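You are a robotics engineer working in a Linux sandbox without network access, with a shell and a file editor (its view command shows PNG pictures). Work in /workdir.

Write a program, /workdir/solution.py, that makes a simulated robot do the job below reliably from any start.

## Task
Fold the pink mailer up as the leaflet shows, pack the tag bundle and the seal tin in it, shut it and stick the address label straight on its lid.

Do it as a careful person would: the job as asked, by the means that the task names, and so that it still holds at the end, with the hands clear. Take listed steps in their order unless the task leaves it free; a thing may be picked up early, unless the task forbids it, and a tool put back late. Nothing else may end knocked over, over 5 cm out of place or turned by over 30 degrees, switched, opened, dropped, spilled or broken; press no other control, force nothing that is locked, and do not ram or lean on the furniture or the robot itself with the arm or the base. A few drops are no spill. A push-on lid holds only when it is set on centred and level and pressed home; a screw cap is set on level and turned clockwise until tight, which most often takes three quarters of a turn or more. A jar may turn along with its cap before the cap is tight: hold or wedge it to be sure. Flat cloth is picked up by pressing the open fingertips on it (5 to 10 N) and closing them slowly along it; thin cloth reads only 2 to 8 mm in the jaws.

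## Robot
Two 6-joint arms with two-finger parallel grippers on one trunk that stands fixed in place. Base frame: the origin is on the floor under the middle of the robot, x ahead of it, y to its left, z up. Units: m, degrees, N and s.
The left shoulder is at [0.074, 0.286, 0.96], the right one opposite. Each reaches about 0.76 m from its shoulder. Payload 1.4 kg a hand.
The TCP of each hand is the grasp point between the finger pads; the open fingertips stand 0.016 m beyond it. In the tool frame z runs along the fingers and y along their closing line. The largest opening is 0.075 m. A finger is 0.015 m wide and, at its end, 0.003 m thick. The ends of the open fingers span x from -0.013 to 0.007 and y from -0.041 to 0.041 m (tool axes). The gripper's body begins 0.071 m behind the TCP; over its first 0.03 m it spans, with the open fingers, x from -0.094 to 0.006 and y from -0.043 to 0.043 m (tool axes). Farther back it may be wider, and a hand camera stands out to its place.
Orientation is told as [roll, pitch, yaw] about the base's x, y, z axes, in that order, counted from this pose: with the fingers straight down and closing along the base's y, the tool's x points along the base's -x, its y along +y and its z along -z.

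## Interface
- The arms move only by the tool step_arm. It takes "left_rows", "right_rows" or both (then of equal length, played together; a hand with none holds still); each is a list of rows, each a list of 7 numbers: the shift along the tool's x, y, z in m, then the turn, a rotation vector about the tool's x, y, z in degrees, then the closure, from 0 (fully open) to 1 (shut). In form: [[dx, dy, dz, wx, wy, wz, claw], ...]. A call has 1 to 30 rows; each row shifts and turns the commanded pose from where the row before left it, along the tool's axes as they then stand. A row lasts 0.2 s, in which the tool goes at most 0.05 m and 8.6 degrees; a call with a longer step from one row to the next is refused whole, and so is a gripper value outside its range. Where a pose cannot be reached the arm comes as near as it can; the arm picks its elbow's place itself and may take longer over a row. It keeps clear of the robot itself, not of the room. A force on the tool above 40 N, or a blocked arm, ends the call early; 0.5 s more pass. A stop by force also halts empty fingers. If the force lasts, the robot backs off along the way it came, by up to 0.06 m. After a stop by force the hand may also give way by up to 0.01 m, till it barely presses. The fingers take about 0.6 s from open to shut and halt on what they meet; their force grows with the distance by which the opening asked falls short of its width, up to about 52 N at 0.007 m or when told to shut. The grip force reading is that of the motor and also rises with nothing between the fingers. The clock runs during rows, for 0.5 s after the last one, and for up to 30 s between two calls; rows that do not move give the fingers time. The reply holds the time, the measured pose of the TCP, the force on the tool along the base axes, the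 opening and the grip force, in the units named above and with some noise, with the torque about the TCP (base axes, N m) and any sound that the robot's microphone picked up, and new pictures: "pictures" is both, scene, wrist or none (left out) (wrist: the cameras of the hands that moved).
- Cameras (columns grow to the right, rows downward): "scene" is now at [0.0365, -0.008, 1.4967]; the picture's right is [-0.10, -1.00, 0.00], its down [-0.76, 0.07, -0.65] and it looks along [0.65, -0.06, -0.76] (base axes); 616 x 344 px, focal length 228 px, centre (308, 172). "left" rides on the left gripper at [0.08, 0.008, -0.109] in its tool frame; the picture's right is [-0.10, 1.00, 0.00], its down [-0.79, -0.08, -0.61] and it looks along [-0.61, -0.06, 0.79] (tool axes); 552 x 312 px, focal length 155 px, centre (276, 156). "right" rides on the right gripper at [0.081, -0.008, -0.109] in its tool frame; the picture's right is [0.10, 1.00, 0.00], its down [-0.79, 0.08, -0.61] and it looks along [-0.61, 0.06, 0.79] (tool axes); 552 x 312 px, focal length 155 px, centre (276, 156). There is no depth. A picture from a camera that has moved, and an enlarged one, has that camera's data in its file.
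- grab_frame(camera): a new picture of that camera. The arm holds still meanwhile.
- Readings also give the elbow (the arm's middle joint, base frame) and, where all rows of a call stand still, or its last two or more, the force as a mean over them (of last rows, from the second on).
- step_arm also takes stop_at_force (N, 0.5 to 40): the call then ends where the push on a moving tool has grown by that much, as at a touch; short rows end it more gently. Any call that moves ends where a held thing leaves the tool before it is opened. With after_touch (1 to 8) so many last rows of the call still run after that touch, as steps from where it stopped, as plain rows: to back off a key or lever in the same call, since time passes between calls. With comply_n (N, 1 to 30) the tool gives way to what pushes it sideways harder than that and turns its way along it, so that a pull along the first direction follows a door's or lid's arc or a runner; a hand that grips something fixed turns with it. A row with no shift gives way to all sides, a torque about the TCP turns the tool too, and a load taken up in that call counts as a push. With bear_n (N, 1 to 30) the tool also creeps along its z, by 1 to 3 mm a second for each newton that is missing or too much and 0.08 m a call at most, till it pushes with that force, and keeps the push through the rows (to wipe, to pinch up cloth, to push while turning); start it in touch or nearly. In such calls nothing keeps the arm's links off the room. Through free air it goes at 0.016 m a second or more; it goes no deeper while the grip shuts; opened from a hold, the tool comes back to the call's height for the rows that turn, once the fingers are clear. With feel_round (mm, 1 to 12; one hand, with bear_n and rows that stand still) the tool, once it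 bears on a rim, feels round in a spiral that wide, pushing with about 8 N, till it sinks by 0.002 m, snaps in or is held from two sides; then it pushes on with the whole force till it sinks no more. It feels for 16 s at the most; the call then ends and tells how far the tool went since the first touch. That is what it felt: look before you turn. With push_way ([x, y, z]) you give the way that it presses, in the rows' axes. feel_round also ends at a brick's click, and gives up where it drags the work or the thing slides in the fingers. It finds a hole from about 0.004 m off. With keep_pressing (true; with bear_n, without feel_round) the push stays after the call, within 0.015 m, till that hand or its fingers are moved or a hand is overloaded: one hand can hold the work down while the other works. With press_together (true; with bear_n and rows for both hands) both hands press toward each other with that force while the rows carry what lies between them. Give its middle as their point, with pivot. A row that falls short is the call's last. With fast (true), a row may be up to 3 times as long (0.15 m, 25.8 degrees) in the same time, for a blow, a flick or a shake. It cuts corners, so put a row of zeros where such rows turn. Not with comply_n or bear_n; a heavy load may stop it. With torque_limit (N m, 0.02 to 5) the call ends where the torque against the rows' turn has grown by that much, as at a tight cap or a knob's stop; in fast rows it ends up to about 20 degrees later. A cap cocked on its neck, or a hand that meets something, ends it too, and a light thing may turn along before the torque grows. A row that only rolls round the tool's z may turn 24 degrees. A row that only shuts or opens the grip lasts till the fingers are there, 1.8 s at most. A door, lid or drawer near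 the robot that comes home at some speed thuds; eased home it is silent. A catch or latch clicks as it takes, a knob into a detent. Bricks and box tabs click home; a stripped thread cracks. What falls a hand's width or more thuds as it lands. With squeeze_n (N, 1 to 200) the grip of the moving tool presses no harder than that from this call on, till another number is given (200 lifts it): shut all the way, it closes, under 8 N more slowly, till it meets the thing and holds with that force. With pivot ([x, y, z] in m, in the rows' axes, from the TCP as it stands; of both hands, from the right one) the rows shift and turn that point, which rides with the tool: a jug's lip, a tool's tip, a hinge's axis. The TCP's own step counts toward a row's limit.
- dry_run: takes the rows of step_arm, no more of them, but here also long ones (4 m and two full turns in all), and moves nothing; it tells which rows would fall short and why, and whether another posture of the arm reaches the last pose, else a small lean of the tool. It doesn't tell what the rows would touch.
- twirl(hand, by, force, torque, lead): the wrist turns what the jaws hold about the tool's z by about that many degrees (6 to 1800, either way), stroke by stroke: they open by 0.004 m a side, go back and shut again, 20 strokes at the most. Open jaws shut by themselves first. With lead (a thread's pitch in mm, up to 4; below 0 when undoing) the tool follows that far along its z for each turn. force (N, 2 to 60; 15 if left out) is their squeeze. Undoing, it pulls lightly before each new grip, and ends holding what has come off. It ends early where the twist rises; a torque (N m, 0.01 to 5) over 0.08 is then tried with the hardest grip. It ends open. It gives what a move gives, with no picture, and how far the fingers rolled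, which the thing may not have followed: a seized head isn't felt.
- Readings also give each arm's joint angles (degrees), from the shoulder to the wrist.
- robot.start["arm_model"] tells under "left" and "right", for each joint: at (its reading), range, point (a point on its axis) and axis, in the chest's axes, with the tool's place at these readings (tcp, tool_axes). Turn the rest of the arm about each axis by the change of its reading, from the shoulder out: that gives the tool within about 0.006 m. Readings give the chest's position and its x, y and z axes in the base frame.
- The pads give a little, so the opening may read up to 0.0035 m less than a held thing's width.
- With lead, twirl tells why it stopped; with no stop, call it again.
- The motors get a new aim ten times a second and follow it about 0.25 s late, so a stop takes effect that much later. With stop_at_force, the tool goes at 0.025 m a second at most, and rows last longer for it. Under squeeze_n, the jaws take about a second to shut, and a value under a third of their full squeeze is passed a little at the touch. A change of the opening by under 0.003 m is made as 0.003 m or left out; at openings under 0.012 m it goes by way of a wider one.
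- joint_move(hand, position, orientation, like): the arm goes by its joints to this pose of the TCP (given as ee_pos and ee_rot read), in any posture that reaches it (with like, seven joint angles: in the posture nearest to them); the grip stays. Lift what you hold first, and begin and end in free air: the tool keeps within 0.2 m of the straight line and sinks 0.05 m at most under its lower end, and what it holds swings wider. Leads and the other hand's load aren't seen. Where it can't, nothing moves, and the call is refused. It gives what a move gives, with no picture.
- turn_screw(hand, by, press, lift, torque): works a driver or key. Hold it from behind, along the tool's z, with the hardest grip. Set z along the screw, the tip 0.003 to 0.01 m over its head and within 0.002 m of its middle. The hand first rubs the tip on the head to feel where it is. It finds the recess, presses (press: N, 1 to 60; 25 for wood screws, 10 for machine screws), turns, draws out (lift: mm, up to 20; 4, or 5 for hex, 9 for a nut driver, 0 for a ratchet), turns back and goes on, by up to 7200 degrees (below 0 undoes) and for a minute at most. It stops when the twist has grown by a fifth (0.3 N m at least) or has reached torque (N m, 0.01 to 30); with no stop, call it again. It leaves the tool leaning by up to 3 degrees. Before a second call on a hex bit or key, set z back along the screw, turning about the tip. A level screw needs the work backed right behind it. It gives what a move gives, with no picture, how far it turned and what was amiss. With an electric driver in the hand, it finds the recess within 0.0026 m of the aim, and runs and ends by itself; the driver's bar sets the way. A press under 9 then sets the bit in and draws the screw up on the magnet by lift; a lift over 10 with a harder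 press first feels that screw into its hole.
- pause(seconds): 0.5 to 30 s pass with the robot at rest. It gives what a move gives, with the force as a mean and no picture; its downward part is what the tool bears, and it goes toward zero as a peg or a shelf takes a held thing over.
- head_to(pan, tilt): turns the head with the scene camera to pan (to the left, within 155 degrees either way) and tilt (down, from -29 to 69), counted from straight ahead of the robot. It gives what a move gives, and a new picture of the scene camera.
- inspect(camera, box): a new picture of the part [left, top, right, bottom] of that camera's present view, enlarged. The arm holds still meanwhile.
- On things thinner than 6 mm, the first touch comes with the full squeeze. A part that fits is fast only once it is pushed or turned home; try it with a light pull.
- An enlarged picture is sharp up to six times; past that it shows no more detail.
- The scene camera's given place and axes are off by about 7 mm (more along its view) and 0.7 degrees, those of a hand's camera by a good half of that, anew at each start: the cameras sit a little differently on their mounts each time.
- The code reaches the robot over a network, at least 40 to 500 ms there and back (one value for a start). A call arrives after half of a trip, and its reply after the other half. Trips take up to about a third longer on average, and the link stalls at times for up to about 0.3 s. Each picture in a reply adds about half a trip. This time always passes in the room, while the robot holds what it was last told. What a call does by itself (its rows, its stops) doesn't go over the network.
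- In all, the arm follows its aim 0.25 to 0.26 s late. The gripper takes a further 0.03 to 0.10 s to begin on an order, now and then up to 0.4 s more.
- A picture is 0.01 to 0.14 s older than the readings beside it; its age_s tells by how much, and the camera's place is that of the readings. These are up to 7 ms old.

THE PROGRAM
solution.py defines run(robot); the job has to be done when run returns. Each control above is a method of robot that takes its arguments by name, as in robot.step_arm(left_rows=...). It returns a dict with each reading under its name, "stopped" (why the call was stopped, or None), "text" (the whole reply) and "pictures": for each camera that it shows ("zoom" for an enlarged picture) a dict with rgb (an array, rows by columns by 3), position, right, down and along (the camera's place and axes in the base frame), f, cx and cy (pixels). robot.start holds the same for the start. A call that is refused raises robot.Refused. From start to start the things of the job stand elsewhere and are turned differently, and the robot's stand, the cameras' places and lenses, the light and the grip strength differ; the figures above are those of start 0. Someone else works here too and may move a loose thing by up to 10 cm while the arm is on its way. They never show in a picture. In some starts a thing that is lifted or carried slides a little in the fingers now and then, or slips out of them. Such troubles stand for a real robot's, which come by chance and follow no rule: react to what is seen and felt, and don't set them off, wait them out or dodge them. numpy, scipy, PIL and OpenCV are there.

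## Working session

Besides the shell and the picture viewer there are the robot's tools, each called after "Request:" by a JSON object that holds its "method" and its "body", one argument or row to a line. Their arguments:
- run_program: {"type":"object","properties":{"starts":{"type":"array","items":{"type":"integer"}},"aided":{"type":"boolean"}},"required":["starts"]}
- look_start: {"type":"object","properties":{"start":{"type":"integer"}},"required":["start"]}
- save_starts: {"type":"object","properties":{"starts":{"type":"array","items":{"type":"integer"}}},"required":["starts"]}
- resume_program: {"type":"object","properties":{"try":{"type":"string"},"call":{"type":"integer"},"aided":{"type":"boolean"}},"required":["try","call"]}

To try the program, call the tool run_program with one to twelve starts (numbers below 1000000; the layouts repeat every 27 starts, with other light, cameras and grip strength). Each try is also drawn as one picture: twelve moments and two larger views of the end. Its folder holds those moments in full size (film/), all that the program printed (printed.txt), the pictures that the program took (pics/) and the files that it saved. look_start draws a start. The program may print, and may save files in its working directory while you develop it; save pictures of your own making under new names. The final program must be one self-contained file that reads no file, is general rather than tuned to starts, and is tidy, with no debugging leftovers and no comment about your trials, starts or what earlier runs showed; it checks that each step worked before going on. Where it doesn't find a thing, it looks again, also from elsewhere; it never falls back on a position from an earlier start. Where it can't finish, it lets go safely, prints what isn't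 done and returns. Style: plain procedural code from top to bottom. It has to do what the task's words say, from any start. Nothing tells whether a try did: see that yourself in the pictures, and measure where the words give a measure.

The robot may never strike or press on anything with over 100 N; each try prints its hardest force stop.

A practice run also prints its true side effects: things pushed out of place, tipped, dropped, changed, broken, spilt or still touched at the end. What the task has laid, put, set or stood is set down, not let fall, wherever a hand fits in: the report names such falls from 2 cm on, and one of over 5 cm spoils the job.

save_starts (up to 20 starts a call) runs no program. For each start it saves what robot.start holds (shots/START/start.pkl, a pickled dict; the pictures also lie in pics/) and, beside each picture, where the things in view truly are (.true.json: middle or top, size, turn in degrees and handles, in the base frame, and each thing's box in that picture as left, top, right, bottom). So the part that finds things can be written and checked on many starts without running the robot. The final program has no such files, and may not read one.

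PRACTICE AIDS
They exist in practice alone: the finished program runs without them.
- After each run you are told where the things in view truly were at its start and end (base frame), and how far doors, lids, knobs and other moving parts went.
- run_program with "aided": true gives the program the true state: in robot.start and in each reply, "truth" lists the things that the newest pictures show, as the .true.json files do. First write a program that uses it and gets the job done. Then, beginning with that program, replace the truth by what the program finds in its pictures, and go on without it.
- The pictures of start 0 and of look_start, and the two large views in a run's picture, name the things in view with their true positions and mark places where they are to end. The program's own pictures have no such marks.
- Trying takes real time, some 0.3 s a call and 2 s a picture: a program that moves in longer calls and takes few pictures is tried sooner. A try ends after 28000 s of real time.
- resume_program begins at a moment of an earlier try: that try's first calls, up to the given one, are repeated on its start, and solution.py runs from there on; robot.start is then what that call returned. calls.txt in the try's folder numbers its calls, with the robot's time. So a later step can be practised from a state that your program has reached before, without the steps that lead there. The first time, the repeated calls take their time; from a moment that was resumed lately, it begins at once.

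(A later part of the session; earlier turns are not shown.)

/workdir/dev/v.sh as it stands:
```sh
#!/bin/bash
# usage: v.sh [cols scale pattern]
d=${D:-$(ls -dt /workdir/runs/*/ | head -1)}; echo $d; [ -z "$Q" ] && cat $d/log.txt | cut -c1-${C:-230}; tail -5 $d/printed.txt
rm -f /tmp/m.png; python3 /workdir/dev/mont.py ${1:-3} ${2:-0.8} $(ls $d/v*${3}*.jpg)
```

```bash
cd /workdir; cat src/h_acts.py src/i_fold.py
```

```text
#= Looking, and trying until it is done
def look(*moved,others=(),tilt=0.01):
    """Fit the mailer to a new picture. The creases named may have any angle."""
    for _ in range(2):
        guess=S['box']; loose=[n for n in CREASES if n not in S['locked'] and (guess[n]>12 or n.endswith(('ear','wing')))]
        ranges={n:(max(-20,guess[n]-15),guess[n]+15) for n in loose if n not in moved}|{n:(-10,125) for n in moved}
        cam=snapshot(*middle_of(guess,S['head'])); S['box'],quality=estimate([guess,*others],cam,ranges,tilt)
        log_look(cam,[guess,*others],ranges,tilt,quality)
        if quality['share']>0.45 or not all(map(is_parked,HANDS)): return
        S['box']=find_mailer(guess,snapshot())
    S['box']=estimate([S['box']],snapshot(*middle_of(S['box'],S['head'])),ranges,tilt)[0]
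def is_parked(hand): return np.linalg.norm(S[hand]['goal'][0]-parked(hand)[0])<0.001
def let_go():
    """Take both hands off whatever they touch, and park them."""
    for hand in sorted(HANDS,key=lambda hand:S[hand]['grip'] is not None):
        if is_parked(hand): continue
        take_stock(hand)
        for _ in range(3):
            try:
                if S[hand]['grip'] or opening(hand)>0.003: go(hand,(None,None,closure(opening(hand)+0.018)),hold=3)
                S[hand]['grip']=None; tip,R=S[hand]['goal']; ways=[tip+0.05*unit(lift*Z-R[:,2]) for lift in (0,0.7,2)]
                go(hand,(cheapest([(trouble(hand,end,R,1,around(hand)),end) for end in ways])[1],R,None)); park(hand); break
            except RuntimeError as snag: print(snag)
def insist(what,done,action,*arguments,moved=(),tries=4):
    """Act, step back and look, until it is done."""
    for _ in range(tries):
        if done(): return
        log('==',what)
        try: action(*arguments); park()
        except RuntimeError as snag: print('While trying to %s, %s.'%(what,snag)); log('SNAG',snag); let_go()
        look(*moved)
    if not done(): raise RuntimeError('could not '+what)
#= Holding the mailer
def fingertips(claw):
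    half=CORNERS/[1,2,1]; apart=Y*(0.0015+0.0375*(1-claw))
    return np.r_[half+apart,half-apart]
def best_stance(hand,tips,axes,claw,things,extra=0):
    fine=reachable(hand,tips,axes)>2; tips,axes,extra=tips[fine],axes[fine],np.broadcast_to(extra,fine.shape)[fine]
    if not fine.any(): return np.inf,None
    cost=trouble(hand,tips,axes,claw,thinned(things),0.022)+shortfall(reachable(hand,tips-0.04*axes[:,:,2],axes),6)+extra+1+axes[:,2,2]; k=cost.argmin()
    return cost[k],(tips[k],axes[k],claw)
def plan_press(hand,points,things,tilts=(0,18,32,45)):
    """The shut fingertips set on one of these points."""
    axes=leanings(tilts,8); lowest=(CORNERS@axes[:,2].T).min(0)[:,None]*Z
    return cheapest([best_stance(hand,point-lowest,axes,1,things,rank/5) for rank,point in enumerate(points)])
def plan_hold(hand,spots,things):
    """The fingertips set on the flat card; wide apart if there is room, so that it cannot turn."""
    box=S['box']; axes=np.array([turn(Z,a)@turn(Y,lean)@DOWN for a in range(0,360,15) for lean in range(-45,46,15)])
    lowest=(fingertips(0.3)@axes[:,2].T).min(0)[:,None]*Z; span=np.abs(axes[:,:,1]@box['R'])*26; points=[spot(box,'base',x,y,0.75) for x,y in spots]
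    cost,shut=plan_press(hand,points,things)
    return cheapest([(cost+6,shut)]+[best_stance(hand,points[k]-lowest,axes,0.3,things,k/5+99*((abs(y)+span[:,1]>48)|(abs(x)+span[:,0]>198))) for k,(x,y) in enumerate(spots)])
def hover(hand,stance,height=0.008):
    above=(stance[0]+height*Z,*stance[1:3]); travel(hand,drawn_back(above,0.035)); go(hand,above); settle(hand,2)
def hold(hand,stance,force=15,height=0.008):
    hover(hand,stance,height); go(hand,[(*stance,-Z*force*k/3) for k in range(4)],step=0.008)
    log_lag(hand,'hold')
def plan_prop(hand,xs,angle,things):
    """Open jaws with one fingertip on the base and the other against the back wall."""
    box=dict(S['box'],back=angle); normal=frames(box)['back'][0][:,2]; line=STANCES[:,:,1]@box['R']; line*=np.sign(line[:,2:]); options=[]
    fine=(line[:,2]>0.34)&(line[:,2]<0.6)&(line[:,1]>0.6); axes,line=STANCES[fine],line[fine]@box['R'].T; backward=box['R'][:,1]
    for rank,x in enumerate(xs):
        tips=spot(box,'base',x,0,0.75)-(fingertips(0)@axes[:,2].T).min(0)[:,None]*Z
        tips+=((spot(box,'back',0,56,0.75)-tips)@normal-(normal@axes@fingertips(0).T).min(1))[:,None]*backward/(backward@normal)
        beyond=np.abs((tips+0.039*line-box['p'])@box['R'][:,0])>0.072
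        options.append(best_stance(hand,tips,axes,0,things,rank/5+99*beyond+shortfall(gap(hand,tips,axes,0,card(box,branch('lid'))),0.012)))
    return cheapest(options)
def narrowed(stance,claw):
    """A stance of open jaws, closed so that the lower finger stays where it is."""
    tip,R=stance[:2]
    return tip-R[:,1]*np.sign(R[2,1])*0.0375*claw,R,claw
def on_wall(box,grip,claw=1,slope=None):
    """The jaws across the top of the front wall; grip is (x, sideways lean, roll)."""
    x,lean,roll=grip
    return spot(box,'front',x,-88),box['R']@turn(X,90-(slope or box['front']))@turn(Y,lean)@turn(Z,roll)@DOWN,claw
def wall_entry(grip):
    stance=on_wall(S['box'],grip,0.4,max(S['box']['front'],70))
    return [drawn_back(stance,0.05),stance]
def plan_grip(hand,xs,states,things,leans=(15,25,35,45)):
    """A grip on the front wall that can follow the mailer through these states."""
    near=np.r_[raised(card(S['box'],all_but('front'))),S['room']]; things=thinned(things); options=[]
    for rank,x in enumerate(xs):
        for grip in [(x,-SIDE[hand]*lean,roll) for lean in leans for roll in (0,180)]:
            cost=worst(hand,wall_entry(grip),near,0.01)+worst(hand,[on_wall(state,grip) for state in states],things,0.022)
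            options.append((cost+rank/5+abs(grip[1])/60,grip))
    return cheapest(options)
def grip_wall(hand,grip):
    above,astride=wall_entry(grip); travel(hand,above); go(hand,astride); settle(hand)
    S[hand]['grip']=grip; go(hand,(None,None,1),hold=2); log('grip',hand,grip,'opening',opening(hand))
def carry(hand,states,force=0):
    """Take the mailer by its front wall through these states, bearing down with force."""
    go(hand,[(*on_wall(state,S[hand]['grip']),-force*Z) for state in states],step=0.012,swing=4,hold=1); S['box']=dict(states[-1])
def release_wall(hand):
    go(hand,(None,None,1)); go(hand,(None,None,0.3),hold=2); S[hand]['grip']=None; back_off(hand,0.055)
#= Bending a crease with a fingertip
def springs_back_to(angle): return max(0,0.6*(angle-12))
def crease_moment(name,rest,angle):
    """About the moment in N m that bends a crease from rest to this angle."""
    return np.ptp(PANELS[name]['outline']@PANELS[name]['axis'])*np.clip((angle-rest)/(12+rest/1.5),0,1)
def standoff(point,axes,normal,balls):
    """How far from a panel the fingertip is when it touches, and how much sooner the wedge does."""
    faces=WEDGE[:,:3]@np.swapaxes(axes,-1,-2); rate=(faces@normal+1e-9)[...,None]; crossing=(WEDGE[:,3:]-faces@(balls[:,:3]-point).T)/rate
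    leave=np.where(rate>0,crossing,np.inf).min(-2); hit=leave>np.where(rate<0,crossing,-np.inf).max(-2); own=(normal@axes@CORNERS.T).max(-1)
    return own+CARD/2,np.maximum(0,np.where(hit,leave,0).max(-1)-own)
def off_panel(tip,normal): return np.maximum(tip-0.012*normal,[-1,-1,DESK+0.008])
def smoothest(hand,stations):
    """One stance from each station, so that the sum of costs and joint travel is least."""
    angles=[joints(hand,tips,axes)*[1,1,1,1,1,0.7] for tips,axes,*_ in stations]; total=stations[0][2]; links_back=[]
    for before,after,station in zip(angles,angles[1:],stations[1:]):
        step=total+cdist(after,before,'sqeuclidean')/30**2; links_back.append(step.argmin(1)); total=step.min(1)+station[2]
    picks=[total.argmin()]
    for link in links_back[::-1]: picks.insert(0,link[picks[0]])
    return total.min(),picks
def plan_push(hand,spots,states,moments,leave_at,side=1,things=NOTHING):
    """A fingertip's way that pushes one of the spots through these states of the mailer."""
    still=[n for n in NAMES if np.allclose(card(states[0],[n]),card(states[-1],[n]))]; moving=[card(state,all_but(*still)) for state in states]
    things=thinned(np.r_[raised(card(states[0],still)),S['room'],things]); options=[]
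    for rank,(name,x,y) in enumerate(spots):
        stations=[]
        for k,(state,own) in enumerate(zip(states,moving)):
            point,normal=spot(state,name,x,y),side*frames(state)[name][0][:,2]; axes=STANCES[reachable(hand,point,STANCES)>1]
            if not len(axes): break
            near,sooner=standoff(point,axes,normal,own); tips=point-normal*(near+sooner)[:,None]
            cost=trouble(hand,tips,axes,1,things)+shortfall(gap(hand,tips,axes,1,own,False),0.02)+(sooner/0.007)**2+shortfall(tips[:,2]-DESK,0.006)+1-axes[:,:,2]@unit([0.3,-0.4*SIDE[hand],-1])
            if k in (0,leave_at): cost+=trouble(hand,off_panel(tips,normal)-0.045*axes[:,:,2],axes,1,np.r_[things,own],0.012)
            stations.append((tips,axes,cost,normal,point))
        else:
            cost,picks=smoothest(hand,stations); options.append((cost/len(states)+rank/8,[(s[0][i],s[1][i],*s[3:]) for s,i in zip(stations,picks)]))
    cost,line=cheapest(options)
    if line is None: raise RuntimeError('the %s hand cannot reach the %s'%(hand,spots[0][0]))
    lever=np.linalg.norm(line[1][3]-line[0][3])/np.linalg.norm(line[1][2]-line[0][2]); way=[(tip,R,1,normal*moment/lever) for (tip,R,normal,_),moment in zip(line,moments)]
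    def away(tip,R,normal,_): return [drawn_back((off_panel(tip,normal),R,1),far) for far in (0,0.045)]
    easing=[(*way[k][:3],way[k][3]*max(0,k-leave_at-1)/(len(way)-leave_at)/2) for k in range(len(way)-2,leave_at-1,-1)]
    return cost,dict(enter=away(*line[0])[::-1],way=way,leave=easing+away(*line[leave_at]),swept=raised(np.concatenate(moving)))
def plan_fold(hand,box,name,spots,top,things=NOTHING):
    angles=np.linspace(box[name],top,max(3,int((top-box[name])/18)+2)); leave_at=max(0,np.sum(angles<springs_back_to(top)-5)-1)
    return plan_push(hand,spots,[dict(box,**{name:a}) for a in angles],[crease_moment(name,box[name],a) for a in angles],leave_at,1,things)
def taken_by(hand,plan): return np.r_[sweep(hand,plan['way']+plan['leave']),plan['swept'],S['room']]
def enter(hand,plan):
    travel(hand,plan['enter'][0]); go(hand,plan['enter'][1]); settle(hand)
def lean_in(hand,most=4):
    """Push harder, by at most so many newtons, while the fingertip stays behind its aim."""
    push=S[hand]['push']; give=np.radians(np.sum((unit(push)@jacobian(hand,S[hand]['q']))**2/STIFFNESS)); more=0
    for _ in range(3):
        behind=lag(hand)@unit(push)
        if behind<0.002 or more>=most: break
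        more=min(most,more+behind/give); go(hand,(None,None,None,push+more*unit(push)),hold=1)
def bend(hand,plan):
    go(hand,plan['way'],step=0.012,hold=1); lean_in(hand); wait(5); log_lag(hand,'bend'); log_peek(); go(hand,plan['leave'],step=0.015)
def follow(hand,way,most):
    """Go through the stances two at a time, pushing toward where the fingertip should be."""
    more=np.zeros(3)
    for k in range(0,len(way),2):
        go(hand,[(*stance[:3],stance[3]+more) for stance in way[k:k+2]],step=0.01); J=jacobian(hand,S[hand]['q'])
        more=more+0.7*np.linalg.solve(np.radians(J/STIFFNESS@J.T)+0.002*np.eye(3),lag(hand)); more*=min(1,most/np.linalg.norm(more))
#= Getting ready
def survey():
    """Find the feeder, the desk's edge and the free room."""
    cam=S['head']=snapshot(); rough=locate('label',cam,(0.55,-0.2),0.3)
    S['label']=locate('label',snapshot(rough['p'],0.13),rough['p'],0.02); S['edge']=front_edge(cam); map_desk(cam)
    log_survey(cam)
    if S['label']['score']<0.9: raise RuntimeError('cannot see the label')
def get_ready():
    """Clear the view, find the mailer, and learn the flaws of arms and cameras on it."""
    S['box']=dict(lying_at(0.45,0.1,-90),**dict.fromkeys(CREASES,0)); S['head flaw']=(np.zeros(6),Z); park()
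    S['reply']=S['robot'].head_to(pan=0,tilt=58); S['head']=snapshot(); S['box']=find_mailer(S['box'],S['head']); survey()
    for _ in range(3):
        rest_head(S['box']); before=S['box']; views=[]
        for hand in HANDS:
            for stance in viewpoints(hand,10): travel(hand,stance,0.05); wait(0.5); views.append(hand_view(hand))
            park(hand)
        look()
        if np.linalg.norm(S['box']['p']-before['p'])>0.004: continue
        flaws,S['box'],count=flaws_from(views,before); log_flaws(views,before,flaws,count)
        if count>=6 and rest_head(S['box']): break
    else: raise RuntimeError('could not measure the arms against the mailer')
    for hand in HANDS: S[hand]['flaws']=flaws[hand]
    survey(); look()
#= Sliding the flat blank
def planar(points): return points[...,0]+1j*points[...,1]
def shoves():
    """Pushes on the blank's rim, each with the pole that it turns the blank about, and how far."""
    solid=planar(np.concatenate(list(POINTS.values()))); point,outward=planar(BORDER),planar(OUTWARD)
    free=np.abs((point+0.016*outward)[:,None]-solid).min(1)>0.0148; centre=solid.mean(); radius=np.abs(solid-centre).mean()
    choices=np.broadcast_arrays(point[free][1::3,None,None],outward[free][1::3,None,None],np.radians([-16,0,16])[:,None],np.array([0.007,0.014,0.026,0.045,0.07,0.1]))
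    point,outward,slant,length=(a.ravel() for a in choices); force=-outward*np.exp(1j*slant)
    spin=(np.conj(point-centre)*force).imag/radius**2+1e-6; pole=centre+1j*force/spin
    return point,outward,pole,np.sign(spin)*length/np.abs(point-pole)
def misplacement(place,facing,goal,rim):
    """How far the blank is from its goal, about 1 being near enough, and how tight it lies."""
    tight=np.maximum(0,0.025-space(place[...,None]+facing[...,None]*rim)).max(-1); off=(place-goal[0])/goal[1]
    return np.sqrt((off.imag/0.007)**2+(off.real/0.025)**2+(np.angle(facing/goal[1])/0.07)**2)+tight*200,tight
def edge_station():
    """Where the blank's front wall juts over the desk's edge and its sides lie free."""
    inward=planar(S['edge'][0]); places=inward*(S['edge'][1]+0.068+1j*np.arange(0.11,0.26,0.01))
    tight=np.maximum(0,0.035-space(places[:,None]-1j*inward*planar(BORDER))).max(1)
    return places[np.argmin(tight*5+np.abs(places.imag-0.13))],-1j*inward
def off_station():
    box=S['box']
    return misplacement(planar(box['p']),planar(box['R'][:,0]),edge_station(),planar(BORDER))
def nudge():
    """Push the blank once by its rim, looking two pushes ahead."""
    box=S['box']; place,facing=planar(box['p']),planar(box['R'][:,0]); goal=edge_station(); now,tight=off_station()
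    point,outward,pole,angle=shoves(); rim=np.unique(point)[::2]; spin=np.exp(1j*angle); shift=pole*(1-spin)
    places,facings=place+facing*shift,facing*spin; after,tighter=misplacement(places,facings,goal,rim)
    first=np.argsort(after+1000*np.maximum(0,tighter-max(tight,0.01)))[:200]; onward=places[first,None]+facings[first,None]*shift,facings[first,None]*spin
    second=np.argsort(misplacement(*onward,goal,rim[:1])[0],1)[:,:40]; later=misplacement(*(np.take_along_axis(a,second,1) for a in onward),goal,rim)[0].min(1)
    axes=leanings((0,22,42),6); lowest=(CORNERS@axes[:,2].T).min(0)[:,None]*Z; room=thinned(S['room']); options=[]
    for i,cost in sorted(zip(first,np.minimum(after[first],0.75*later+0.25*after[first]+0.3)),key=lambda pair:pair[1]):
        if cost>cheapest(options)[0]: break
        line=place+facing*np.r_[point[i]+0.014*outward[i],pole[i]+(point[i]+0.004*outward[i]-pole[i])*np.exp(1j*angle[i]*np.linspace(0,1,5))]
        tips=np.c_[line.real,line.imag,np.full(6,DESK)]
        if space(line).min()<0.012 or inside_edge(tips).min()<0.012: continue
        for hand in HANDS:
            costs=np.max([trouble(hand,tip-lowest,axes,1,room) for tip in (tips[0],tips[0]+0.04*Z,tips[-1])],0)/2+1-axes[:,2,2]**2; k=costs.argmin()
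            if costs[k]<4: options.append((cost+costs[k],(hand,i,tips-lowest[k],axes[k])))
    hand,i,tips,R=affordable(cheapest(options),'push the blank',np.inf if options else 0)
    log('nudge',hand,'now %.1f'%now,np.round(point[i]*1000),'to',np.round(places[i]*1000),np.degrees(np.angle(facings[i])).round())
    travel(hand,(tips[0]+0.04*Z,R,1)); go(hand,(tips[0]+0.006*Z,R,1)); settle(hand)
    go(hand,[(tips[0],R,1,-2*Z),(tips[0],R,1,-3*Z)]+[(b,R,1,2*unit(b-a)-3*Z) for a,b in zip(tips,tips[1:])],step=0.012,hold=1)
    log_lag(hand,'nudge')
    end=tips[-1]-0.006*unit(tips[-1]-tips[-2]); box.update(lying_at(places[i].real,places[i].imag,np.degrees(np.angle(facings[i]))))
    go(hand,[(end,R,1,-Z),(end+0.04*Z,R,1)])
#= Raising the back and the front wall
def seesaw(flat,stance,inside):
    """Press the jutting front wall down until the lid has risen; returns the tilted blank."""
    depth=0.009; hover('right',stance,0.006)
    for _ in range(4):
        go('right',(stance[0]-depth*Z,stance[1],1,-1.5*Z),step=0.003,hold=2); cam=snapshot(*middle_of(flat,S['head']))
        tilt=max(range(40),key=lambda tilt:likeness(tipped(flat,-tilt,-inside),cam))
        log('seesaw',depth,tilt); log_lag('right','seesaw'); log_picture(cam,'seesaw',tipped(flat,-tilt,-inside))
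        if tilt>=17: return tipped(flat,-tilt,-inside)
        depth+=min(0.005,(21-tilt)*0.0006)
    raise RuntimeError('the blank did not tilt over the edge')
def raise_back():
    """Tilt the blank over the desk's edge, get a finger under the lid and bend the back wall up."""
    insist("slide the blank to the desk's edge",lambda:off_station()[0]<1.3,nudge,tries=14)
    flat=S['box']; inside=inside_edge(flat['p']); spots=[('lid',x,y) for y in (165,145) for x in (-70,-85)]; options=[]
    for top in (112,100,90):
        cost,plan=plan_fold('left',dict(flat,back=36),'back',spots,top)
        more,stance=plan_hold('right',[(50,-25),(70,-25),(70,-40),(110,-25),(130,0)],taken_by('left',plan))
        options.append((cost+more+(112-top)/5,(plan,stance)))
        if cost+more<8: break
    plan,holding=affordable(cheapest(options),'bend the back wall up',40)
    things=np.r_[sweep('left',plan['enter']+plan['way'][:1]),raised(card(tipped(flat,-21,-inside))),S['room']]
    pressing=affordable(plan_press('right',[spot(flat,'base',x,-103,0.75) for x in (35,55,-35)],things,(0,18,32,45,55)),'tilt the blank',40)
    S['box']=seesaw(flat,pressing,inside); enter('left',plan); log_peek()
    go('right',(pressing[0]+0.008*Z,pressing[1],1),step=0.004); S['box']=tipped(flat,-16,-inside); back_off('right')
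    S['box']=dict(flat,back=36); hold('right',holding,height=0.03); bend('left',plan); S['box']['back']=55; back_off('right')
def station(x,y,yaw,ideal_reach=0.12):
    """The mailer at a place near (x, y) that leaves it on the desk and clear of other things."""
    states=[dict(S['box'],**lying_at(max(x+dx,S['edge'][1]+0.07),y+dy,yaw)) for dx in (0,-0.015,-0.03) for dy in np.arange(-0.02,ideal_reach,0.01)]
    def cost(state):
        balls=card(state); low=balls[balls[:,2]<BOARD_TOP+0.005]
        return max(0,0.03-space(planar(low)).min(),0.02-(cdist(balls[:,:3],S['room'][:,:3])-S['room'][:,3]).min())*5+np.hypot(*(state['p'][:2]-[x,y]))
    return min(states,key=cost)
def home(): return station(0.39,0.13,-80)
def tip_onto_lid():
    flat=S['box']; top=flat['back']-8; states=[flat]+[tipped(flat,tilt,back=top) for tilt in np.linspace(0,top,5)[1:]]
    plan=affordable(plan_push('left',[('lid',x,y) for y in (190,160) for x in (-40,0)],states,[0,0.03,0.03,0.03,0.25],4,-1),'tip the mailer')
    enter('left',plan); go('left',plan['way']+plan['leave'],step=0.015); S['box']=states[-1]; park()
    look('back',others=[flat]+[tipped(flat,top+more,back=top+more) for more in (-8,8)],tilt=5)
def raise_front():
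    """Tip the mailer onto its lid, pinch the front wall, and keep that upright while setting it down."""
    if tilt_of(S['box'])<20: tip_onto_lid()
    now=S['box']; flat=level(now); options=[]
    if tilt_of(now)<20: S['box']=flat; raise RuntimeError('the mailer did not stay tipped')
    S['box']=flat; goal=home(); S['box']=now
    _,y,z=(spot(now,'front',0,-113.3)-flat['p'])@flat['R']*1000; tilt=np.arcsin(np.clip((z-57)/112,0,1))
    def over(box,grip,y,z,claw): return spot(box,'base',grip[0],y,z),box['R']@turn(Y,grip[1])@turn(Z,grip[2])@DOWN,claw
    path=[dict(flat,**dict(zip('pR',between((flat['p'],flat['R']),(goal['p'],goal['R']),share)))) for share in (0.2,0.6,0.9,1)]
    for grip in [(x,lean,roll) for x in (45,-45) for lean in (0,15,30,45) for roll in (0,180)]:
        way=[over(flat,grip,y+13,z+25,0.3),over(flat,grip,y+13,z-28,0.3),over(flat,grip,y+13,z-28,1)]
        way+=[over(box,grip,56-112*np.cos(t),112*np.sin(t)+29,1) for box,t in zip(path,np.linspace(tilt,0,4))]+[over(goal,grip,-56,29,0.3),over(goal,grip,-62,85,0.3)]
        options.append((worst('right',way,around('right'))+grip[1]/60+(grip[0]<0)/2,(grip,way)))
    grip,way=affordable(cheapest(options),'pinch the front wall')
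    travel('right',way[0]); go('right',way[1]); settle('right'); S['right']['grip']=grip; go('right',way[2],hold=2); log('opening',opening('right')); log_peek()
    go('right',way[3:7],step=0.012,hold=20); log_peek(); go('right',way[7],hold=2); S['right']['grip']=None; go('right',way[8]); S['box']=dict(goal,front=48)
def overbend_back():
    """Bend the back wall far over, so that it stays nearly upright."""
    box=S['box']; spots=[('back',-70,102),('lid',-60,135)]
    plan=plan_fold('left',box,'back',spots,166)[1]; holding=affordable(plan_hold('right',[(130,0),(150,0),(170,0)],np.r_[taken_by('left',plan),raised(card(box))]),'hold the mailer')
    plan=affordable(plan_fold('left',box,'back',spots,166,sweep('right',[holding])),'bend the back wall over')
    hold('right',holding); enter('left',plan); bend('left',plan); box['back']=83; back_off('right')
#= The ears
def fold_back_ear(hand):
    box=S['box']; s=-SIDE[hand]; name=hand+' back ear'; other=OTHER[hand]; held=dict(box,back=80); spots=[(name,s*120,75)]
    things=np.r_[taken_by(hand,plan_fold(hand,held,name,spots,135)[1]),raised(card(held,all_but('back',*branch('lid'))))]
    prop=affordable(plan_prop(other,[-s*10,-s*30,-s*50],80,things),'prop the back wall')
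    plan=affordable(plan_fold(hand,held,name,spots,135,sweep(other,[prop])),'fold the '+name)
    hold(other,narrowed(prop,0.35),14); go(other,[(*narrowed(prop,claw),-14*Z) for claw in np.linspace(0.35,0,5)[1:]]); S['box']=held
    enter(hand,plan); bend(hand,plan); held[name]=80; park(hand)
    go(other,(*narrowed(prop,0.35),-5*Z)); back_off(other); held['back']=box['back']
def fold_front_ear(hand):
    box=S['box']; s=-SIDE[hand]; name=hand+' front ear'; other=OTHER[hand]; held=dict(box,front=80); spots=[(name,s*120,-85)]
    things=np.r_[taken_by(hand,plan_fold(hand,held,name,spots,128)[1]),raised(card(box,branch('back')))]
    grip=affordable(plan_grip(other,[s*20,-s*25,-s*40],[held,dict(box,front=90)],things),'hold the front wall')
    plan=affordable(plan_fold(hand,held,name,spots,128,sweep(other,[on_wall(held,grip)])),'fold the '+name)
    grip_wall(other,grip); carry(other,[held],12); enter(hand,plan); bend(hand,plan); S['box'][name]=80; park(hand)
    release_wall(other); S['box']['front']=max(box['front'],55)
#= The side walls
def direction(angle): return np.array([np.cos(np.radians(angle)),np.sin(np.radians(angle))])
def straddle(box,s,upper,lean,width,push,y=-5):
    """Jaws across side s, given by the upper or inner fingertip's (x, z) and their width in mm."""
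    middle=upper+direction(-lean)*width/2
    return spot(box,'base',s*middle[0],y,middle[1]),box['R']@turn(Y,s*lean)@turn(X,22)@turn(Z,90)@DOWN,closure(width/1000),box['R']@[s*push[0],0,push[1]]
def raising(box,s,k):
    """The k-th of seven stances that lift a side from underneath."""
    angle,out,width=((14,38,0),(26,38,0),(40,38,0),(52,36,0),(64,30,30),(77,24,45),(90,20,45))[k]; normal=direction(angle+90)
    return straddle(box,s,[85.8,0]+direction(angle)*(63+out)-normal*3,55,width,normal*1.9,np.interp(angle,[14,52],[-30,-5]))
def rolling(box,s):
    """One finger stays outside the wall while the other rolls the lining over the ears."""
    way=[]
    for angle in (115,140,165,190):
        normal=direction(angle+90); way.append(straddle(box,s,[85.8,58.7]+direction(angle)*24-normal,55,45,np.minimum(normal*6,[-2,9])))
    return way
def locking(box,s):
    """Crease the rim, take the lining down inside, and pinch and rock it until its tabs click."""
    stations=[(53,53,20,(-2,-14)),(35,36,34,(0,-5)),(15,31,44,(0,-2)),(-4,28,48,(0,-1)),(-4,14,49,(0,0)),(-4,0,50,(0,0)),(3,7,50,(0,0)),(8,7,50,(0,0)),(8,0,50,(0,-2)),(0,0,50,(0,-2))]; way=[]
    for lean,ajar,depth,push in stations:
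        upper=[80.4,59]-depth*direction(90-ajar); way.append(straddle(box,s,upper,lean,max(5,(87-upper[0])/direction(lean)[0])+8*(lean>50),push))
    return way
def lifted(box,first):
    """The mailer held up for a finger to get under a side: only its front, while it is limp."""
    return tipped(box,22,front=68) if first else dict(box,p=box['p']+0.04*Z)
def side_ways(hand,start,end):
    """The mailer's states and the hand's stances, from under the side to half way up."""
    s=-SIDE[hand]; states=[dict(end,**dict(zip('pR',between((start['p'],start['R']),(end['p'],end['R']),share)))) for share in (0,0.1,0.4,0.7,1)]
    way=[raising(state,s,k) for k,state in enumerate(states)]; tip,R=way[0][:2]
    return states,[(tip+start['R']@[s*x,0,z],R,1) for x,z in ((0.032,0.03),(0.032,-0.012),(0,-0.012),(0,0))],way
def close_side(hand):
    s=-SIDE[hand]; other=OTHER[hand]; first=not S['locked']; room=thinned(S['room']); options=[]
    for y,yaw in [(y,yaw) for y in (0.15,0.17,0.2,0.23) for yaw in (-90,-82,-98)]:
        end=dict(station(0.385,y,yaw),front=90); cost=worst(hand,[raising(end,s,5),raising(end,s,6)]+rolling(end,s)+locking(end,s),room)+abs(yaw+90)/20+abs(y-0.15)*20
        for aside,up in [(aside,up) for aside in (0,0.04,0.08) for up in (0,0.04,0.08)[:1 if first else 3]]:
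            start=dict(end,p=end['p']+[0,-SIDE[hand]*aside,up]); _,entry,way=side_ways(hand,start,end)
            options.append((cost+worst(hand,entry+way,room)+10*(aside+up),(start,end)))
    start,end=affordable(cheapest(options),'close the %s side'%hand); states,entry,way=side_ways(hand,start,end); high=lifted(start,first)
    log('station',start['p'],end['p'],heading(end['R']))
    things=np.r_[sweep(hand,way[-1:]+rolling(end,s)+locking(end,s)),S['room']]
    grip=affordable(plan_grip(other,[-s*25,-s*40],[high]+states,things),'hold the front wall'); grip_wall(other,grip); box=S['box']
    if first: carry(other,[dict(box,front=80),dict(start,front=80),tipped(start,12,front=68),high])
    else: carry(other,[dict(box,p=box['p']+0.02*Z),high])
    log_peek(); travel(hand,entry[0]); go(hand,entry[1:],step=0.012); carry(other,states[:1],6*first)
    move({hand:way,other:[(*on_wall(state,grip),-6*Z*(state['p'][2]<DESK+0.002)) for state in states]},step=0.012); carry(other,[dict(end,front=90.5)],14)
    log_peek(); follow(hand,[raising(end,s,5),raising(end,s,6)]+rolling(end,s),3); way=locking(end,s); S['heard']=''
    go(hand,way[0],step=0.008,hold=12); log_peek(); go(hand,way[1:4],step=0.008,hold=1); log_peek(); go(hand,way[4:6],step=0.002,hold=3)
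    for _ in range(2):
        go(hand,way[6:8],hold=2); go(hand,way[8],hold=3); go(hand,way[9],hold=2)
        if 'click' in S['heard']: break
    log('heard',S['heard']); log_peek(); go(hand,(None,None,0.65),hold=3); back_off(hand,0.07)
    S['box'].update({hand+part:90 for part in (' wall',' rim',' lining',' front ear',' back ear')})
    if 'click' in S['heard']: S['box'].update(front=89,back=88); S['locked']|={'front','back'}|{hand+part for part in (' wall',' rim',' lining',' front ear',' back ear')}
    park(hand); release_wall(other)
def fold_up():
    def bent(name,least): return lambda:S['box'][name]>least
    step('ready',get_ready)
    step('back',insist,'raise the back wall',bent('back',33),raise_back,moved=['back'])
    step('front',insist,'raise the front wall',bent('front',30),raise_front,moved=['front','back'])
    step('over',insist,'stand the back wall up',bent('back',73),overbend_back,moved=['back'])
    for hand in ('right','left'): step('b'+hand,insist,'fold the %s back ear'%hand,bent(hand+' back ear',58),fold_back_ear,hand,moved=[hand+' back ear'])
    for hand in ('right','left'): step('f'+hand,insist,'fold the %s front ear'%hand,bent(hand+' front ear',58),fold_front_ear,hand,moved=['front',hand+' front ear'])
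    for hand in HANDS: step('s'+hand,insist,'close the %s side'%hand,lambda:hand+' wall' in S['locked'],close_side,hand,tries=1)
```

```bash
cd /workdir; cat src/f_cal.py src/g_room.py; cat dev/mont.py
```

```text
#= Finding the arms' flaws
def hand_camera(view,flaws):
    """The camera of a view, placed as the flawed arm truly holds it."""
    hand,cam=view['hand'],view['cam']; tip,R=view['reading']; true_tip,true_R=tip_pose(hand,true_joints(hand,joints(hand,tip,R),flaws,view['sense']))
    return dict(cam,p=true_tip+true_R@((cam['p']-tip)@R+flaws[10:13]),R=true_R@rotation(flaws[13:])@R.T@cam['R'])
def flaws_from(views,box):
    """Both arms' flaws and the blank's true place, from the hand cameras' views of the blank."""
    centre=spot(box,'base',0,50); usual=np.r_[USUAL_FLAWS,USUAL_FLAWS,0,0,0]; spread=np.r_[FLAW_SPREAD,FLAW_SPREAD,0.008,0.008,0.8]; x=np.zeros(len(usual))
    def parts(x):
        values=usual+x*spread
        return dict(left=values[:16],right=values[16:32]),np.r_[values[32:34],0,0,0,values[34]]
    def errors(x,seen):
        flaws,drift=parts(x); found=[x]
        for view,cam,doubt in seen:
            cam,expected=shifted(cam,drift,centre),hand_camera(view,flaws[view['hand']]); R=cam['R']@expected['R'].T
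            found.append(np.r_[cam['p']+R@(centre-expected['p'])-centre,rotation_vector(R)]/doubt)
        return np.concatenate(found)
    for reaches in ((20,12,12,8,4,3),(8,5,3,3)):
        flaws,drift=parts(x); seen=[]
        for view in views:
            cam=shifted(hand_camera(view,flaws[view['hand']]),-drift,centre)
            if not x.any(): cam=dict(cam,p=cam['p']+box['p']-best_places(box,cam,0.05,[0])[0]['p'])
            change,quality=fit(lambda change:(box,shifted(cam,change,centre)),np.zeros(6),[0.015]*3+[4]*3,reaches)
            if quality['agreeing']>50: seen.append((view,shifted(cam,change,centre),np.hypot(quality['doubt']/2,[0.0012]*3+[0.3]*3)))
        x=least_squares(errors,x,args=(seen,),loss='cauchy',f_scale=3,max_nfev=12).x
    flaws,drift=parts(x); sound=np.abs(errors(x,seen)[len(x):]).reshape(-1,6).max(1)<5
    counts=[sum(ok for ok,(view,*_) in zip(sound,seen) if view['hand']==hand) for hand in HANDS]
    return flaws,dict(box,p=centre+turn(Z,drift[5])@(box['p']-centre)+drift[:3],R=turn(Z,drift[5])@box['R']),min(counts)
def viewpoints(hand,count):
    """Stances of widely differing joint angles from which the hand's camera sees the blank."""
    chance=np.random.default_rng(0); centre=spot(S['box'],'base',0,40); axes=STANCES[chance.integers(len(STANCES),size=6000)]
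    sight=axes@unit([-0.42,0,0.91]); tips=centre-sight*chance.uniform(0.22,0.32,(len(axes),1))-axes@[0.08,0,-0.125]+chance.normal(0,0.03,sight.shape)
    fine=(sight[:,2]<-0.72)&(tips[:,2]>DESK+0.07)&(reachable(hand,tips,axes)>10); tips,axes=tips[fine],axes[fine]
    fine=(headroom(hand,tips,axes,0)>0.05)&(gap(hand,tips,axes,0,around(hand))>0.05); tips,axes=tips[fine],axes[fine]
    if len(tips)<count: raise RuntimeError('the %s hand cannot look at the mailer'%hand)
    q=joints(hand,tips,axes)*[2,1.5,1,1,1,0.6]; chosen=[0]
    while len(chosen)<count: chosen.append(cdist(q,q[chosen]).min(1).argmax())
    return [(tips[k],axes[k],0) for k in sorted(chosen,key=lambda k:q[k,5])]
def hand_view(hand,centre=None,half=0.):
    """A picture of a hand's camera: all of it, or enlarged to what lies within half of centre."""
    view=dict(hand=hand,reading=reading(hand),sense=S[hand]['sense'])
    if centre is None: picture=S['robot'].grab_frame(camera=hand)['pictures'][hand]
    else: picture=enlarged(hand,lens_of(hand),centre,half)
    return dict(view,cam=prepared(camera(picture)))
def lens_of(hand):
    """The hand's camera as it is now placed, without a new picture."""
    cam,tip,R=S[hand]['lens']; now,axes=where(hand)
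    return dict(cam,p=now+axes@((cam['p']-tip)@R),R=axes@R.T@cam['R'])
def rest_head(box):
    """Find how the head camera truly sits, given where the blank truly lies."""
    S['head flaw']=(np.zeros(6),Z); cam=snapshot(*middle_of(box,S['head'])); centre=spot(box,'base',0,50)
    near=best_places(box,cam,0.06,[0])[0]; first=np.r_[box['p']-near['p'],0,0,0]
    change,quality=fit(lambda change:(box,shifted(cam,change,centre)),first,[0.03]*3+[2]*3,(12,12,8,5,3,3))
    S['head flaw']=(change,centre); log('head',change*[1e3,1e3,1e3,1,1,1],quality)
    return quality['share']>0.6
#= Finding the things on the desk
BOARD_TOP=DESK+0.009
GOODS_TOP=BOARD_TOP+0.017
FEEDER_TOP=BOARD_TOP+0.075
def rectangle(left,right,near,far): return np.array([(left,near),(right,near),(right,far),(left,far)])/1000
def disc(radius): return np.array([turn(Z,a)[:2,0] for a in range(0,360,15)])*radius/1000
def grid(centre,half,cell,z):
    steps=np.arange(-round(half/cell),round(half/cell)+1)*cell
    return np.dstack(np.broadcast_arrays(centre[0]+steps[:,None],centre[1]+steps,z))
def overhead(cam,image,points):
    """What an image of this camera shows at a grid of points."""
    uv=project(cam,points).astype('f4'); fine=np.linalg.norm(uv[len(uv)//2,1+len(uv)//2]-uv[len(uv)//2,len(uv)//2])
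    return cv2.remap(blur(image.astype('f4'),max(0.3,fine/2.5)),uv,None,cv2.INTER_LINEAR)
def stencil(outline,hole,yaw,cell,size):
    """A kernel that averages over an outline, without its hole."""
    mask=np.zeros((2*size+1,2*size+1),'u1')
    for corners,value in ((outline,255),(hole,0)):
        if corners is not None: cv2.fillPoly(mask,[np.round(((corners@turn(Z,yaw)[:2,:2].T/cell*(1-0.5*cell/np.abs(corners).max())+size)[:,::-1])*16).astype('i4')],value,cv2.LINE_AA,4)
    return (mask/mask.sum()).astype('f4')
def colours(cam):
    """Maps of the white, dark, teal and pink parts of a picture, whatever the light."""
    red,blue,light=tints(cam['rgb']); wood=cam['wood']>0.5
    warmth,usual=(np.percentile((red-blue)[wood],70),np.median(light[wood])) if wood.mean()>0.03 else (0.38,115)
    white=ramp(warmth-red+blue,0.2,0.34)*ramp(light/usual,0.8,1.25)
    flower=cam['pink']*ramp(blur(white,cam['f']*0.012),0.15,0.3)*(1-cv2.dilate(silhouette(frames(S['box']),cam),np.ones((9,9))))
    return dict(white=np.maximum(white,flower),dark=ramp(-light/usual,-0.85,-0.6),teal=ramp(-red,0.02,0.14)*ramp(-blue,-0.16,-0.08),pink=flower)
# Each thing's height, its symmetry, and its looks from above as (colour, weight, outline, hole).
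LOOKS={'label':(FEEDER_TOP,360,[('white',1,rectangle(-30,30,-42.5,42.5),None),('white',-0.6,rectangle(-38,38,-50,50),rectangle(-30,30,-42.5,42.5)),('dark',0.7,rectangle(-58,58,-16,98),rectangle(-32,32,-44,44))]),
'tag bundle':(GOODS_TOP,180,[('white',1.3,rectangle(-38,38,-21,21),None),('white',-1.3,rectangle(-46,46,-29,29),rectangle(-38,38,-21,21)),('pink',2,rectangle(-20,20,-10,10),None),('pink',-2,rectangle(-46,46,-29,29),rectangle(-38,38,-21,21))]),
'seal tin':(GOODS_TOP,1,[('teal',2.2,disc(21),None),('teal',-2.2,disc(32),disc(23))])}
def search(name,cam,centre,half,cell,yaws):
    height,_,layers=LOOKS[name]; size=int(max(np.linalg.norm(layer[2],axis=1).max() for layer in layers)/cell)+2; points=grid(centre,half+size*cell,cell,height)
    maps=colours(cam); views={colour:overhead(cam,maps[colour],points) for colour,*_ in layers}; points=points[size:-size,size:-size]; options=[]
    for yaw in yaws:
        score=sum(weight*cv2.matchTemplate(views[colour],stencil(outline,hole,yaw,cell,size),cv2.TM_CCORR) for colour,weight,outline,hole in layers)
        options.append((-score.max(),dict(p=points.reshape(-1,3)[score.argmax()],R=turn(Z,yaw),score=score.max())))
    return cheapest(options)[1]
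def locate(name,cam,centre,half):
    """The place near centre that looks most like this thing, with a score near 1 if it is there."""
    symmetry=LOOKS[name][1]; rough=search(name,cam,centre,half,0.003,range(0,symmetry,10))
    return search(name,cam,rough['p'],0.008,0.001,heading(rough['R'])+np.arange(-9,10,1.5)*(symmetry>1) if symmetry>1 else [0])
def placed(thing,points): return thing['p']+points@thing['R'].T
def block(xs,ys,zs): return np.array([(x,y,z) for x in xs for y in ys for z in zs],float)/1000
def feeder_balls(label):
    """The feeder, which stands under the label's inner end."""
    sides=np.linspace(-60,60,9); points=block(sides,sides+41,(0,-20,-40,-60))
    return thick(placed(label,points[(np.abs(points[:,0])>0.059)|(np.abs(points[:,1]-0.041)>0.059)|(points[:,2]==0)]),0.002)
def front_edge(cam):
    """The desk's front edge, as its inward normal and that normal's product with its points."""
    light=tints(cam['rgb'])[2]; top=cam['wood']*ramp(light/np.median(light[cam['wood']>0.5]),0.55,0.75)
    points=grid((0.45,0),0.45,0.002,DESK)[50:250,50::3]; wood,pink=overhead(cam,top,points),overhead(cam,cam['pink'],points); found=[]
    for j in range(wood.shape[1]):
        i=np.argmax(np.convolve(wood[:,j],np.ones(15)/15,'valid')>0.8)
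        if i>10 and pink[i-10:i+5,j].max()<0.3 and wood[i-10:i-4,j].max()<0.3: found.append(points[i+8,j]-X*0.002*(wood[i-6:i+9,j].sum()-0.5))
    if len(found)<12: raise RuntimeError('found no edge of the desk')
    found=np.array(found); pairs=np.random.default_rng(0).integers(len(found),size=(200,2))
    normals=[unit(np.cross(found[max(pair)]-found[min(pair)],Z)) for pair in pairs if pair[0]!=pair[1]]; starts=[found[a] for a,b in pairs if a!=b]
    on_line=max((np.abs((found-start)@normal)<0.003 for normal,start in zip(normals,starts)),key=np.sum)
    slope,at=np.polyfit(found[on_line,1],found[on_line,0],1); normal=unit([1,-slope,0])
    # A dark moulding carries the top on beyond the veneer.
    return normal,normal[0]*at-0.066
def inside_edge(points): return points@S['edge'][0]-S['edge'][1]
def map_desk(cam):
    """Note how much room each place on the desk has, and where things stand in the hands' way."""
    points=grid((0.4,0),0.7,0.005,DESK); label=S['label']; local=(points-label['p'])@label['R']
    bare=(overhead(cam,cam['wood'],points)>0.4)|(overhead(cam,cv2.dilate(silhouette(frames(S['box']),cam),np.ones((7,7))),points)>0.1)|(inside_edge(points)<0.2)
    board=(np.abs(local[...,0])<0.087)&(np.abs(local[...,1]+0.045)<0.162); clutter=cv2.morphologyEx((~bare).astype('u1'),cv2.MORPH_OPEN,np.ones((4,4)))>0
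    # The board's things hide the desk behind them, but nothing stands there.
    shade=np.zeros(cam['pink'].shape,'u1'); corners=placed(label,np.r_[block((-90,90),(-210,120),(-84,-55)),block((-65,65),(-45,105),[0])])
    cv2.fillConvexPoly(shade,cv2.convexHull(project(cam,corners).astype('i4')),1); clutter&=overhead(cam,cv2.dilate(shade,np.ones((5,5))),points)<0.1
    S['space']=distance_transform_edt(~(clutter|board))*0.005
    rim=points[(np.abs(distance_transform_edt(clutter)-3)<0.5)&(np.abs(points[...,1])<0.62)&(points[...,0]<0.82)]; rim=rim[np.unique(np.round(rim/0.035),axis=0,return_index=True)[1]]
    S['fixed']=np.concatenate([thick(rim+Z*z+X*0.2*z,0.02) for z in (0.02,0.07,0.12,0.17,0.22)])
    S['room']=np.r_[S['fixed'],thinned(feeder_balls(label))]
def space(places):
    """The distance to the nearest thing on the desk, from places given as x + iy."""
    return sample(S['space'],np.stack([places.imag+0.7,places.real+0.3],-1)/0.005)
def snapshot(centre=None,half=0.):
    """A picture of the head camera: all of it, or enlarged to what lies within half of centre."""
    if centre is None: picture=S['robot'].grab_frame(camera='scene')['pictures']['scene']
    else: picture=enlarged('scene',S['head'],centre,half)
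    return prepared(shifted(camera(picture),*S['head flaw']))
def enlarged(name,cam,centre,half):
    height,width=cam['rgb'].shape[:2]; tall=np.clip(cam['f']*half/((centre-cam['p'])@cam['R'][:,2]),height/12,height/2); size=np.array([tall*width/height,tall])
    middle=np.clip(project(cam,centre),size,[width,height]-size)
    return S['robot'].inspect(camera=name,box=[int(v) for v in (*(middle-size),*(middle+size))])['pictures']['zoom']
def middle_of(box,cam):
    """Where to point the head camera, and how widely, to see all of the mailer."""
    points=card(box)[:,:3]; uv=project(cam,points); low,high=uv.min(0),uv.max(0); depth=(box['p']-cam['p'])@cam['R'][:,2]
    return cam['p']+depth*cam['R']@[*((low+high)/2-cam['centre'])/cam['f'],1],max((high-low)*[0.56,1])/2*depth/cam['f']+0.045
def find_mailer(box,cam):
    """Where on the desk a mailer in this state lies, from a wide picture."""
    points=grid((0.42,0.05),0.5,0.005,DESK); pink=cv2.morphologyEx((overhead(cam,cam['pink'],points)>0.5).astype('u1'),cv2.MORPH_OPEN,np.ones((5,5)))
    count,patches,sizes,_=cv2.connectedComponentsWithStats(pink)
    if count<2: raise RuntimeError('cannot see the mailer')
    centre=points[patches==1+sizes[1:,cv2.CC_STAT_AREA].argmax()].mean(0); box=dict(box,p=box['p']*Z+centre*[1,1,0])
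    options=[refined(state,cam,[0.03,0.03,8,0.01]+[0.01]*len(CREASES),(6,4,3))[0] for state in best_places(box,cam,0.16,range(0,360,5))[:6]]
    return max(options,key=lambda state:likeness(state,cam))
import sys
from PIL import Image, ImageDraw
def mont(files,out,cols=2,scale=1.0):
    ims=[Image.open(f).convert('RGB') for f in files]
    w=max(i.width for i in ims); h=max(i.height for i in ims)
    w=int(w*scale);h=int(h*scale)
    rows=(len(ims)+cols-1)//cols
    M=Image.new('RGB',(w*cols,h*rows))
    for k,(i,f) in enumerate(zip(ims,files)):
        i=i.resize((int(i.width*scale),int(i.height*scale)),Image.LANCZOS)
        d=ImageDraw.Draw(i); t=f.split('/')[-1][:-4]; d.rectangle([0,0,6*len(t)+4,11],fill='black'); d.text((2,0),t,fill='yellow')
        M.paste(i,((k%cols)*w,(k//cols)*h))
    M.save(out)
if __name__=='__main__':
    mont(sys.argv[3:],'/tmp/m.png',int(sys.argv[1]),float(sys.argv[2]))
```

```bash
cd /workdir; C=170 dev/v.sh 4 0.6 seesaw | tail -70; ls runs/065_start0 | head -80
```

```text
[187] == slide the blank to the desk's edge
[187] push the blank cost 0.2
[187] nudge left now 1.6 (-108+209j) to (305+128j) -89.0
[190]     nudge left lag [  9 -12  -2] push 3.6
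[193]   look (316 137 -89 t0) 0.91 T(312 133 751 -90 t0)  back -0 lid ?/5 RFE ?/4 RBE ?/6 LFE 0/4 LBE 1
[193] == slide the blank to the desk's edge
[193] push the blank cost 0.2
[193] nudge left now 1.6 (-108+209j) to (305+128j) -89.0
[197]     nudge left lag [  6 -12  -2] push 3.6
[200]   look (314 136 -89 t0) 0.92 T(310 132 751 -90 t0)  back ?/-3 lid ?/5 RFE ?/5 RBE ?/5 LFE 0/4 LBE 1
[200] == slide the blank to the desk's edge
[200] push the blank cost 0.3
[200] nudge left now 1.3 (-92+215j) to (303+128j) -90.0
[204]     nudge left lag [  8 -12  -2] push 3.6
[207]   look (314 136 -89 t0) 0.89 T(310 132 751 -90 t0)  back -0 lid ?/5 RFE ?/6 RBE ?/6 LFE 0/5 LBE 1
[207] == slide the blank to the desk's edge
[207] push the blank cost 0.3
[207] nudge left now 1.3 (-92+215j) to (303+128j) -90.0
[211]     nudge left lag [  8 -11  -2] push 3.6
[214]   look (314 135 -89 t0) 0.89 T(310 132 751 -90 t0)  back -0 lid ?/5 RFE ?/5 RBE ?/6 LFE 0/6 LBE 1/4
[214] bend the back wall up cost 9.9
[214] tilt the blank cost 0.0
[219] seesaw 0.009 17
[219]     seesaw right lag [-1  1  2] push 1.5
[219]     seesaw T(303 132 773 -89 t19)  front -4
[223]     peek T(303 132 773 -89 t20)  front -4
[229]     hold right lag [ 5  0 -2] push 15.0
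[231]     bend left lag [0 6 0] push 1.5
[232]     peek T(285 115 751 -94 t0) 
[237]   look (289 118 -93 t0) 0.74 T(285 115 751 -94 t0)  lid ?/4 RFE ?/7 RBE ?/6 LFE -0/5 LBE 0 LG 13
[237] == raise the back wall
[237] == slide the blank to the desk's edge
[237] push the blank cost 0.7
[237] nudge left now 2.5 (115+143j) to (296+124j) -88.0
[241]     nudge left lag [-8  7 -2] push 3.6
[244]   look (295 120 -89 t0) 0.80 T(290 117 751 -90 t0)  lid ?/3 RFE ?/5 RBE ?/5 LG 13
[244] == slide the blank to the desk's edge
[244] push the blank cost 0.5
[244] nudge left now 1.6 (205-6j) to (301+145j) -89.0
[248]     nudge left lag [-22   3  -3] push 3.6
[251]   look (295 129 -90 t0) 0.78 T(290 126 751 -91 t0)  tuck ?/-3 RFE ?/12 RG ?/-4 LBE 0 LG 13
[251] == slide the blank to the desk's edge
[251] push the blank cost 0.6
[251] nudge left now 1.4 (205+30j) to (298+139j) -89.0
[255]     nudge left lag [-19   6  -4] push 3.6
[258]   look (295 138 -91 t0) 0.76 T(290 135 751 -92 t0)  tuck ?/-3 RFE ?/11 RBE ?/3 RG ?/-4 LFE -0/3 LBE 0 LG 13
[258] == slide the blank to the desk's edge
[258] push the blank cost 0.6
[258] nudge left now 1.5 (115+143j) to (299+139j) -88.0
[262]     nudge left lag [-6  6 -2] push 3.6
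[265]   look (297 138 -89 t0) 0.78 T(293 135 751 -90 t0)  tuck ?/-4 RFE ?/4 RG ?/-5 LG 13
[265] bend the back wall up cost 5.7
[265] tilt the blank cost 0.0
[271] seesaw 0.009 12
[271]     seesaw right lag [0 0 2] push 1.5
[271]     seesaw T(290 134 763 -91 t14)  front -3
[273] seesaw 0.013999999999999999 16
[273]     seesaw right lag [-1  0  3] push 1.5
[273]     seesaw T(286 135 767 -90 t21)  front -3
[275] seesaw 0.016999999999999998 18
[275]     seesaw right lag [-1  0  3] push 1.5
[275]     seesaw T(284 135 768 -90 t23)  front -3
[279]     peek T(283 136 768 -89 t24)  front -3 LG 13
[286]     hold right lag [2 2 0] push 15.0
[288]     bend left lag [1 4 4] push 1.5
[289]     peek T(243 129 756 -89 t3)  back 64 lid 9 RW 3 LG 25
[294]   look (248 131 -88 t0) 0.80 T(243 129 751 -89 t0)  back 30/36 lid 3 tuck 0/-4 RFE ?/7 RBE ?/-6 RW ?/3 RG ?/-13 LFE -0/-13 LG 16/1
[294] #### front  t=637 real=628
[294] HALT
While trying to raise the back wall, could not slide the blank to the desk's edge.
calls.txt
film
film.png
log.txt
look071.pkl
look076.pkl
look084.pkl
look091.pkl
look097.pkl
look104.pkl
look111.pkl
look118.pkl
look125.pkl
look132.pkl
look139.pkl
look146.pkl
look153.pkl
look160.pkl
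look167.pkl
look174.pkl
look175.pkl
look181.pkl
look187.pkl
look193.pkl
look200.pkl
look207.pkl
look214.pkl
look237.pkl
look244.pkl
look251.pkl
look258.pkl
look265.pkl
look294.pkl
mark_back.pkl
mark_front.pkl
mark_ready.pkl
pics
printed.txt
solution.py
survey.pkl
v071_001_look.jpg
v075_002_room.jpg
v076_003_look.jpg
v084_004_look.jpg
v091_005_look.jpg
v097_006_look.jpg
v104_007_look.jpg
v111_008_look.jpg
v118_009_look.jpg
v125_010_look.jpg
v132_011_look.jpg
v139_012_look.jpg
v146_013_look.jpg
v153_014_look.jpg
v160_015_look.jpg
v167_016_look.jpg
v174_017_look.jpg
v175_018_look.jpg
v181_019_look.jpg
v187_020_look.jpg
v193_021_look.jpg
v200_022_look.jpg
v207_023_look.jpg
v214_024_look.jpg
v219_025_seesaw.jpg
v223_026_peek.jpg
v232_027_peek.jpg
v237_028_look.jpg
v244_029_look.jpg
v251_030_look.jpg
v258_031_look.jpg
v265_032_look.jpg
v271_033_seesaw.jpg
v273_034_seesaw.jpg
v275_035_seesaw.jpg
v279_036_peek.jpg
v289_037_peek.jpg
v294_038_look.jpg
views.pkl
```

```bash
cd /workdir; python3 dev/mont.py 3 0.9 runs/065_start0/v21[49]* runs/065_start0/v22* runs/065_start0/v232* runs/065_start0/v279* runs/065_start0/v289*; ls start0/pics
```

```text
000_left.json
000_left.png
000_right.json
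000_right.png
000_scene.json
000_scene.png
```

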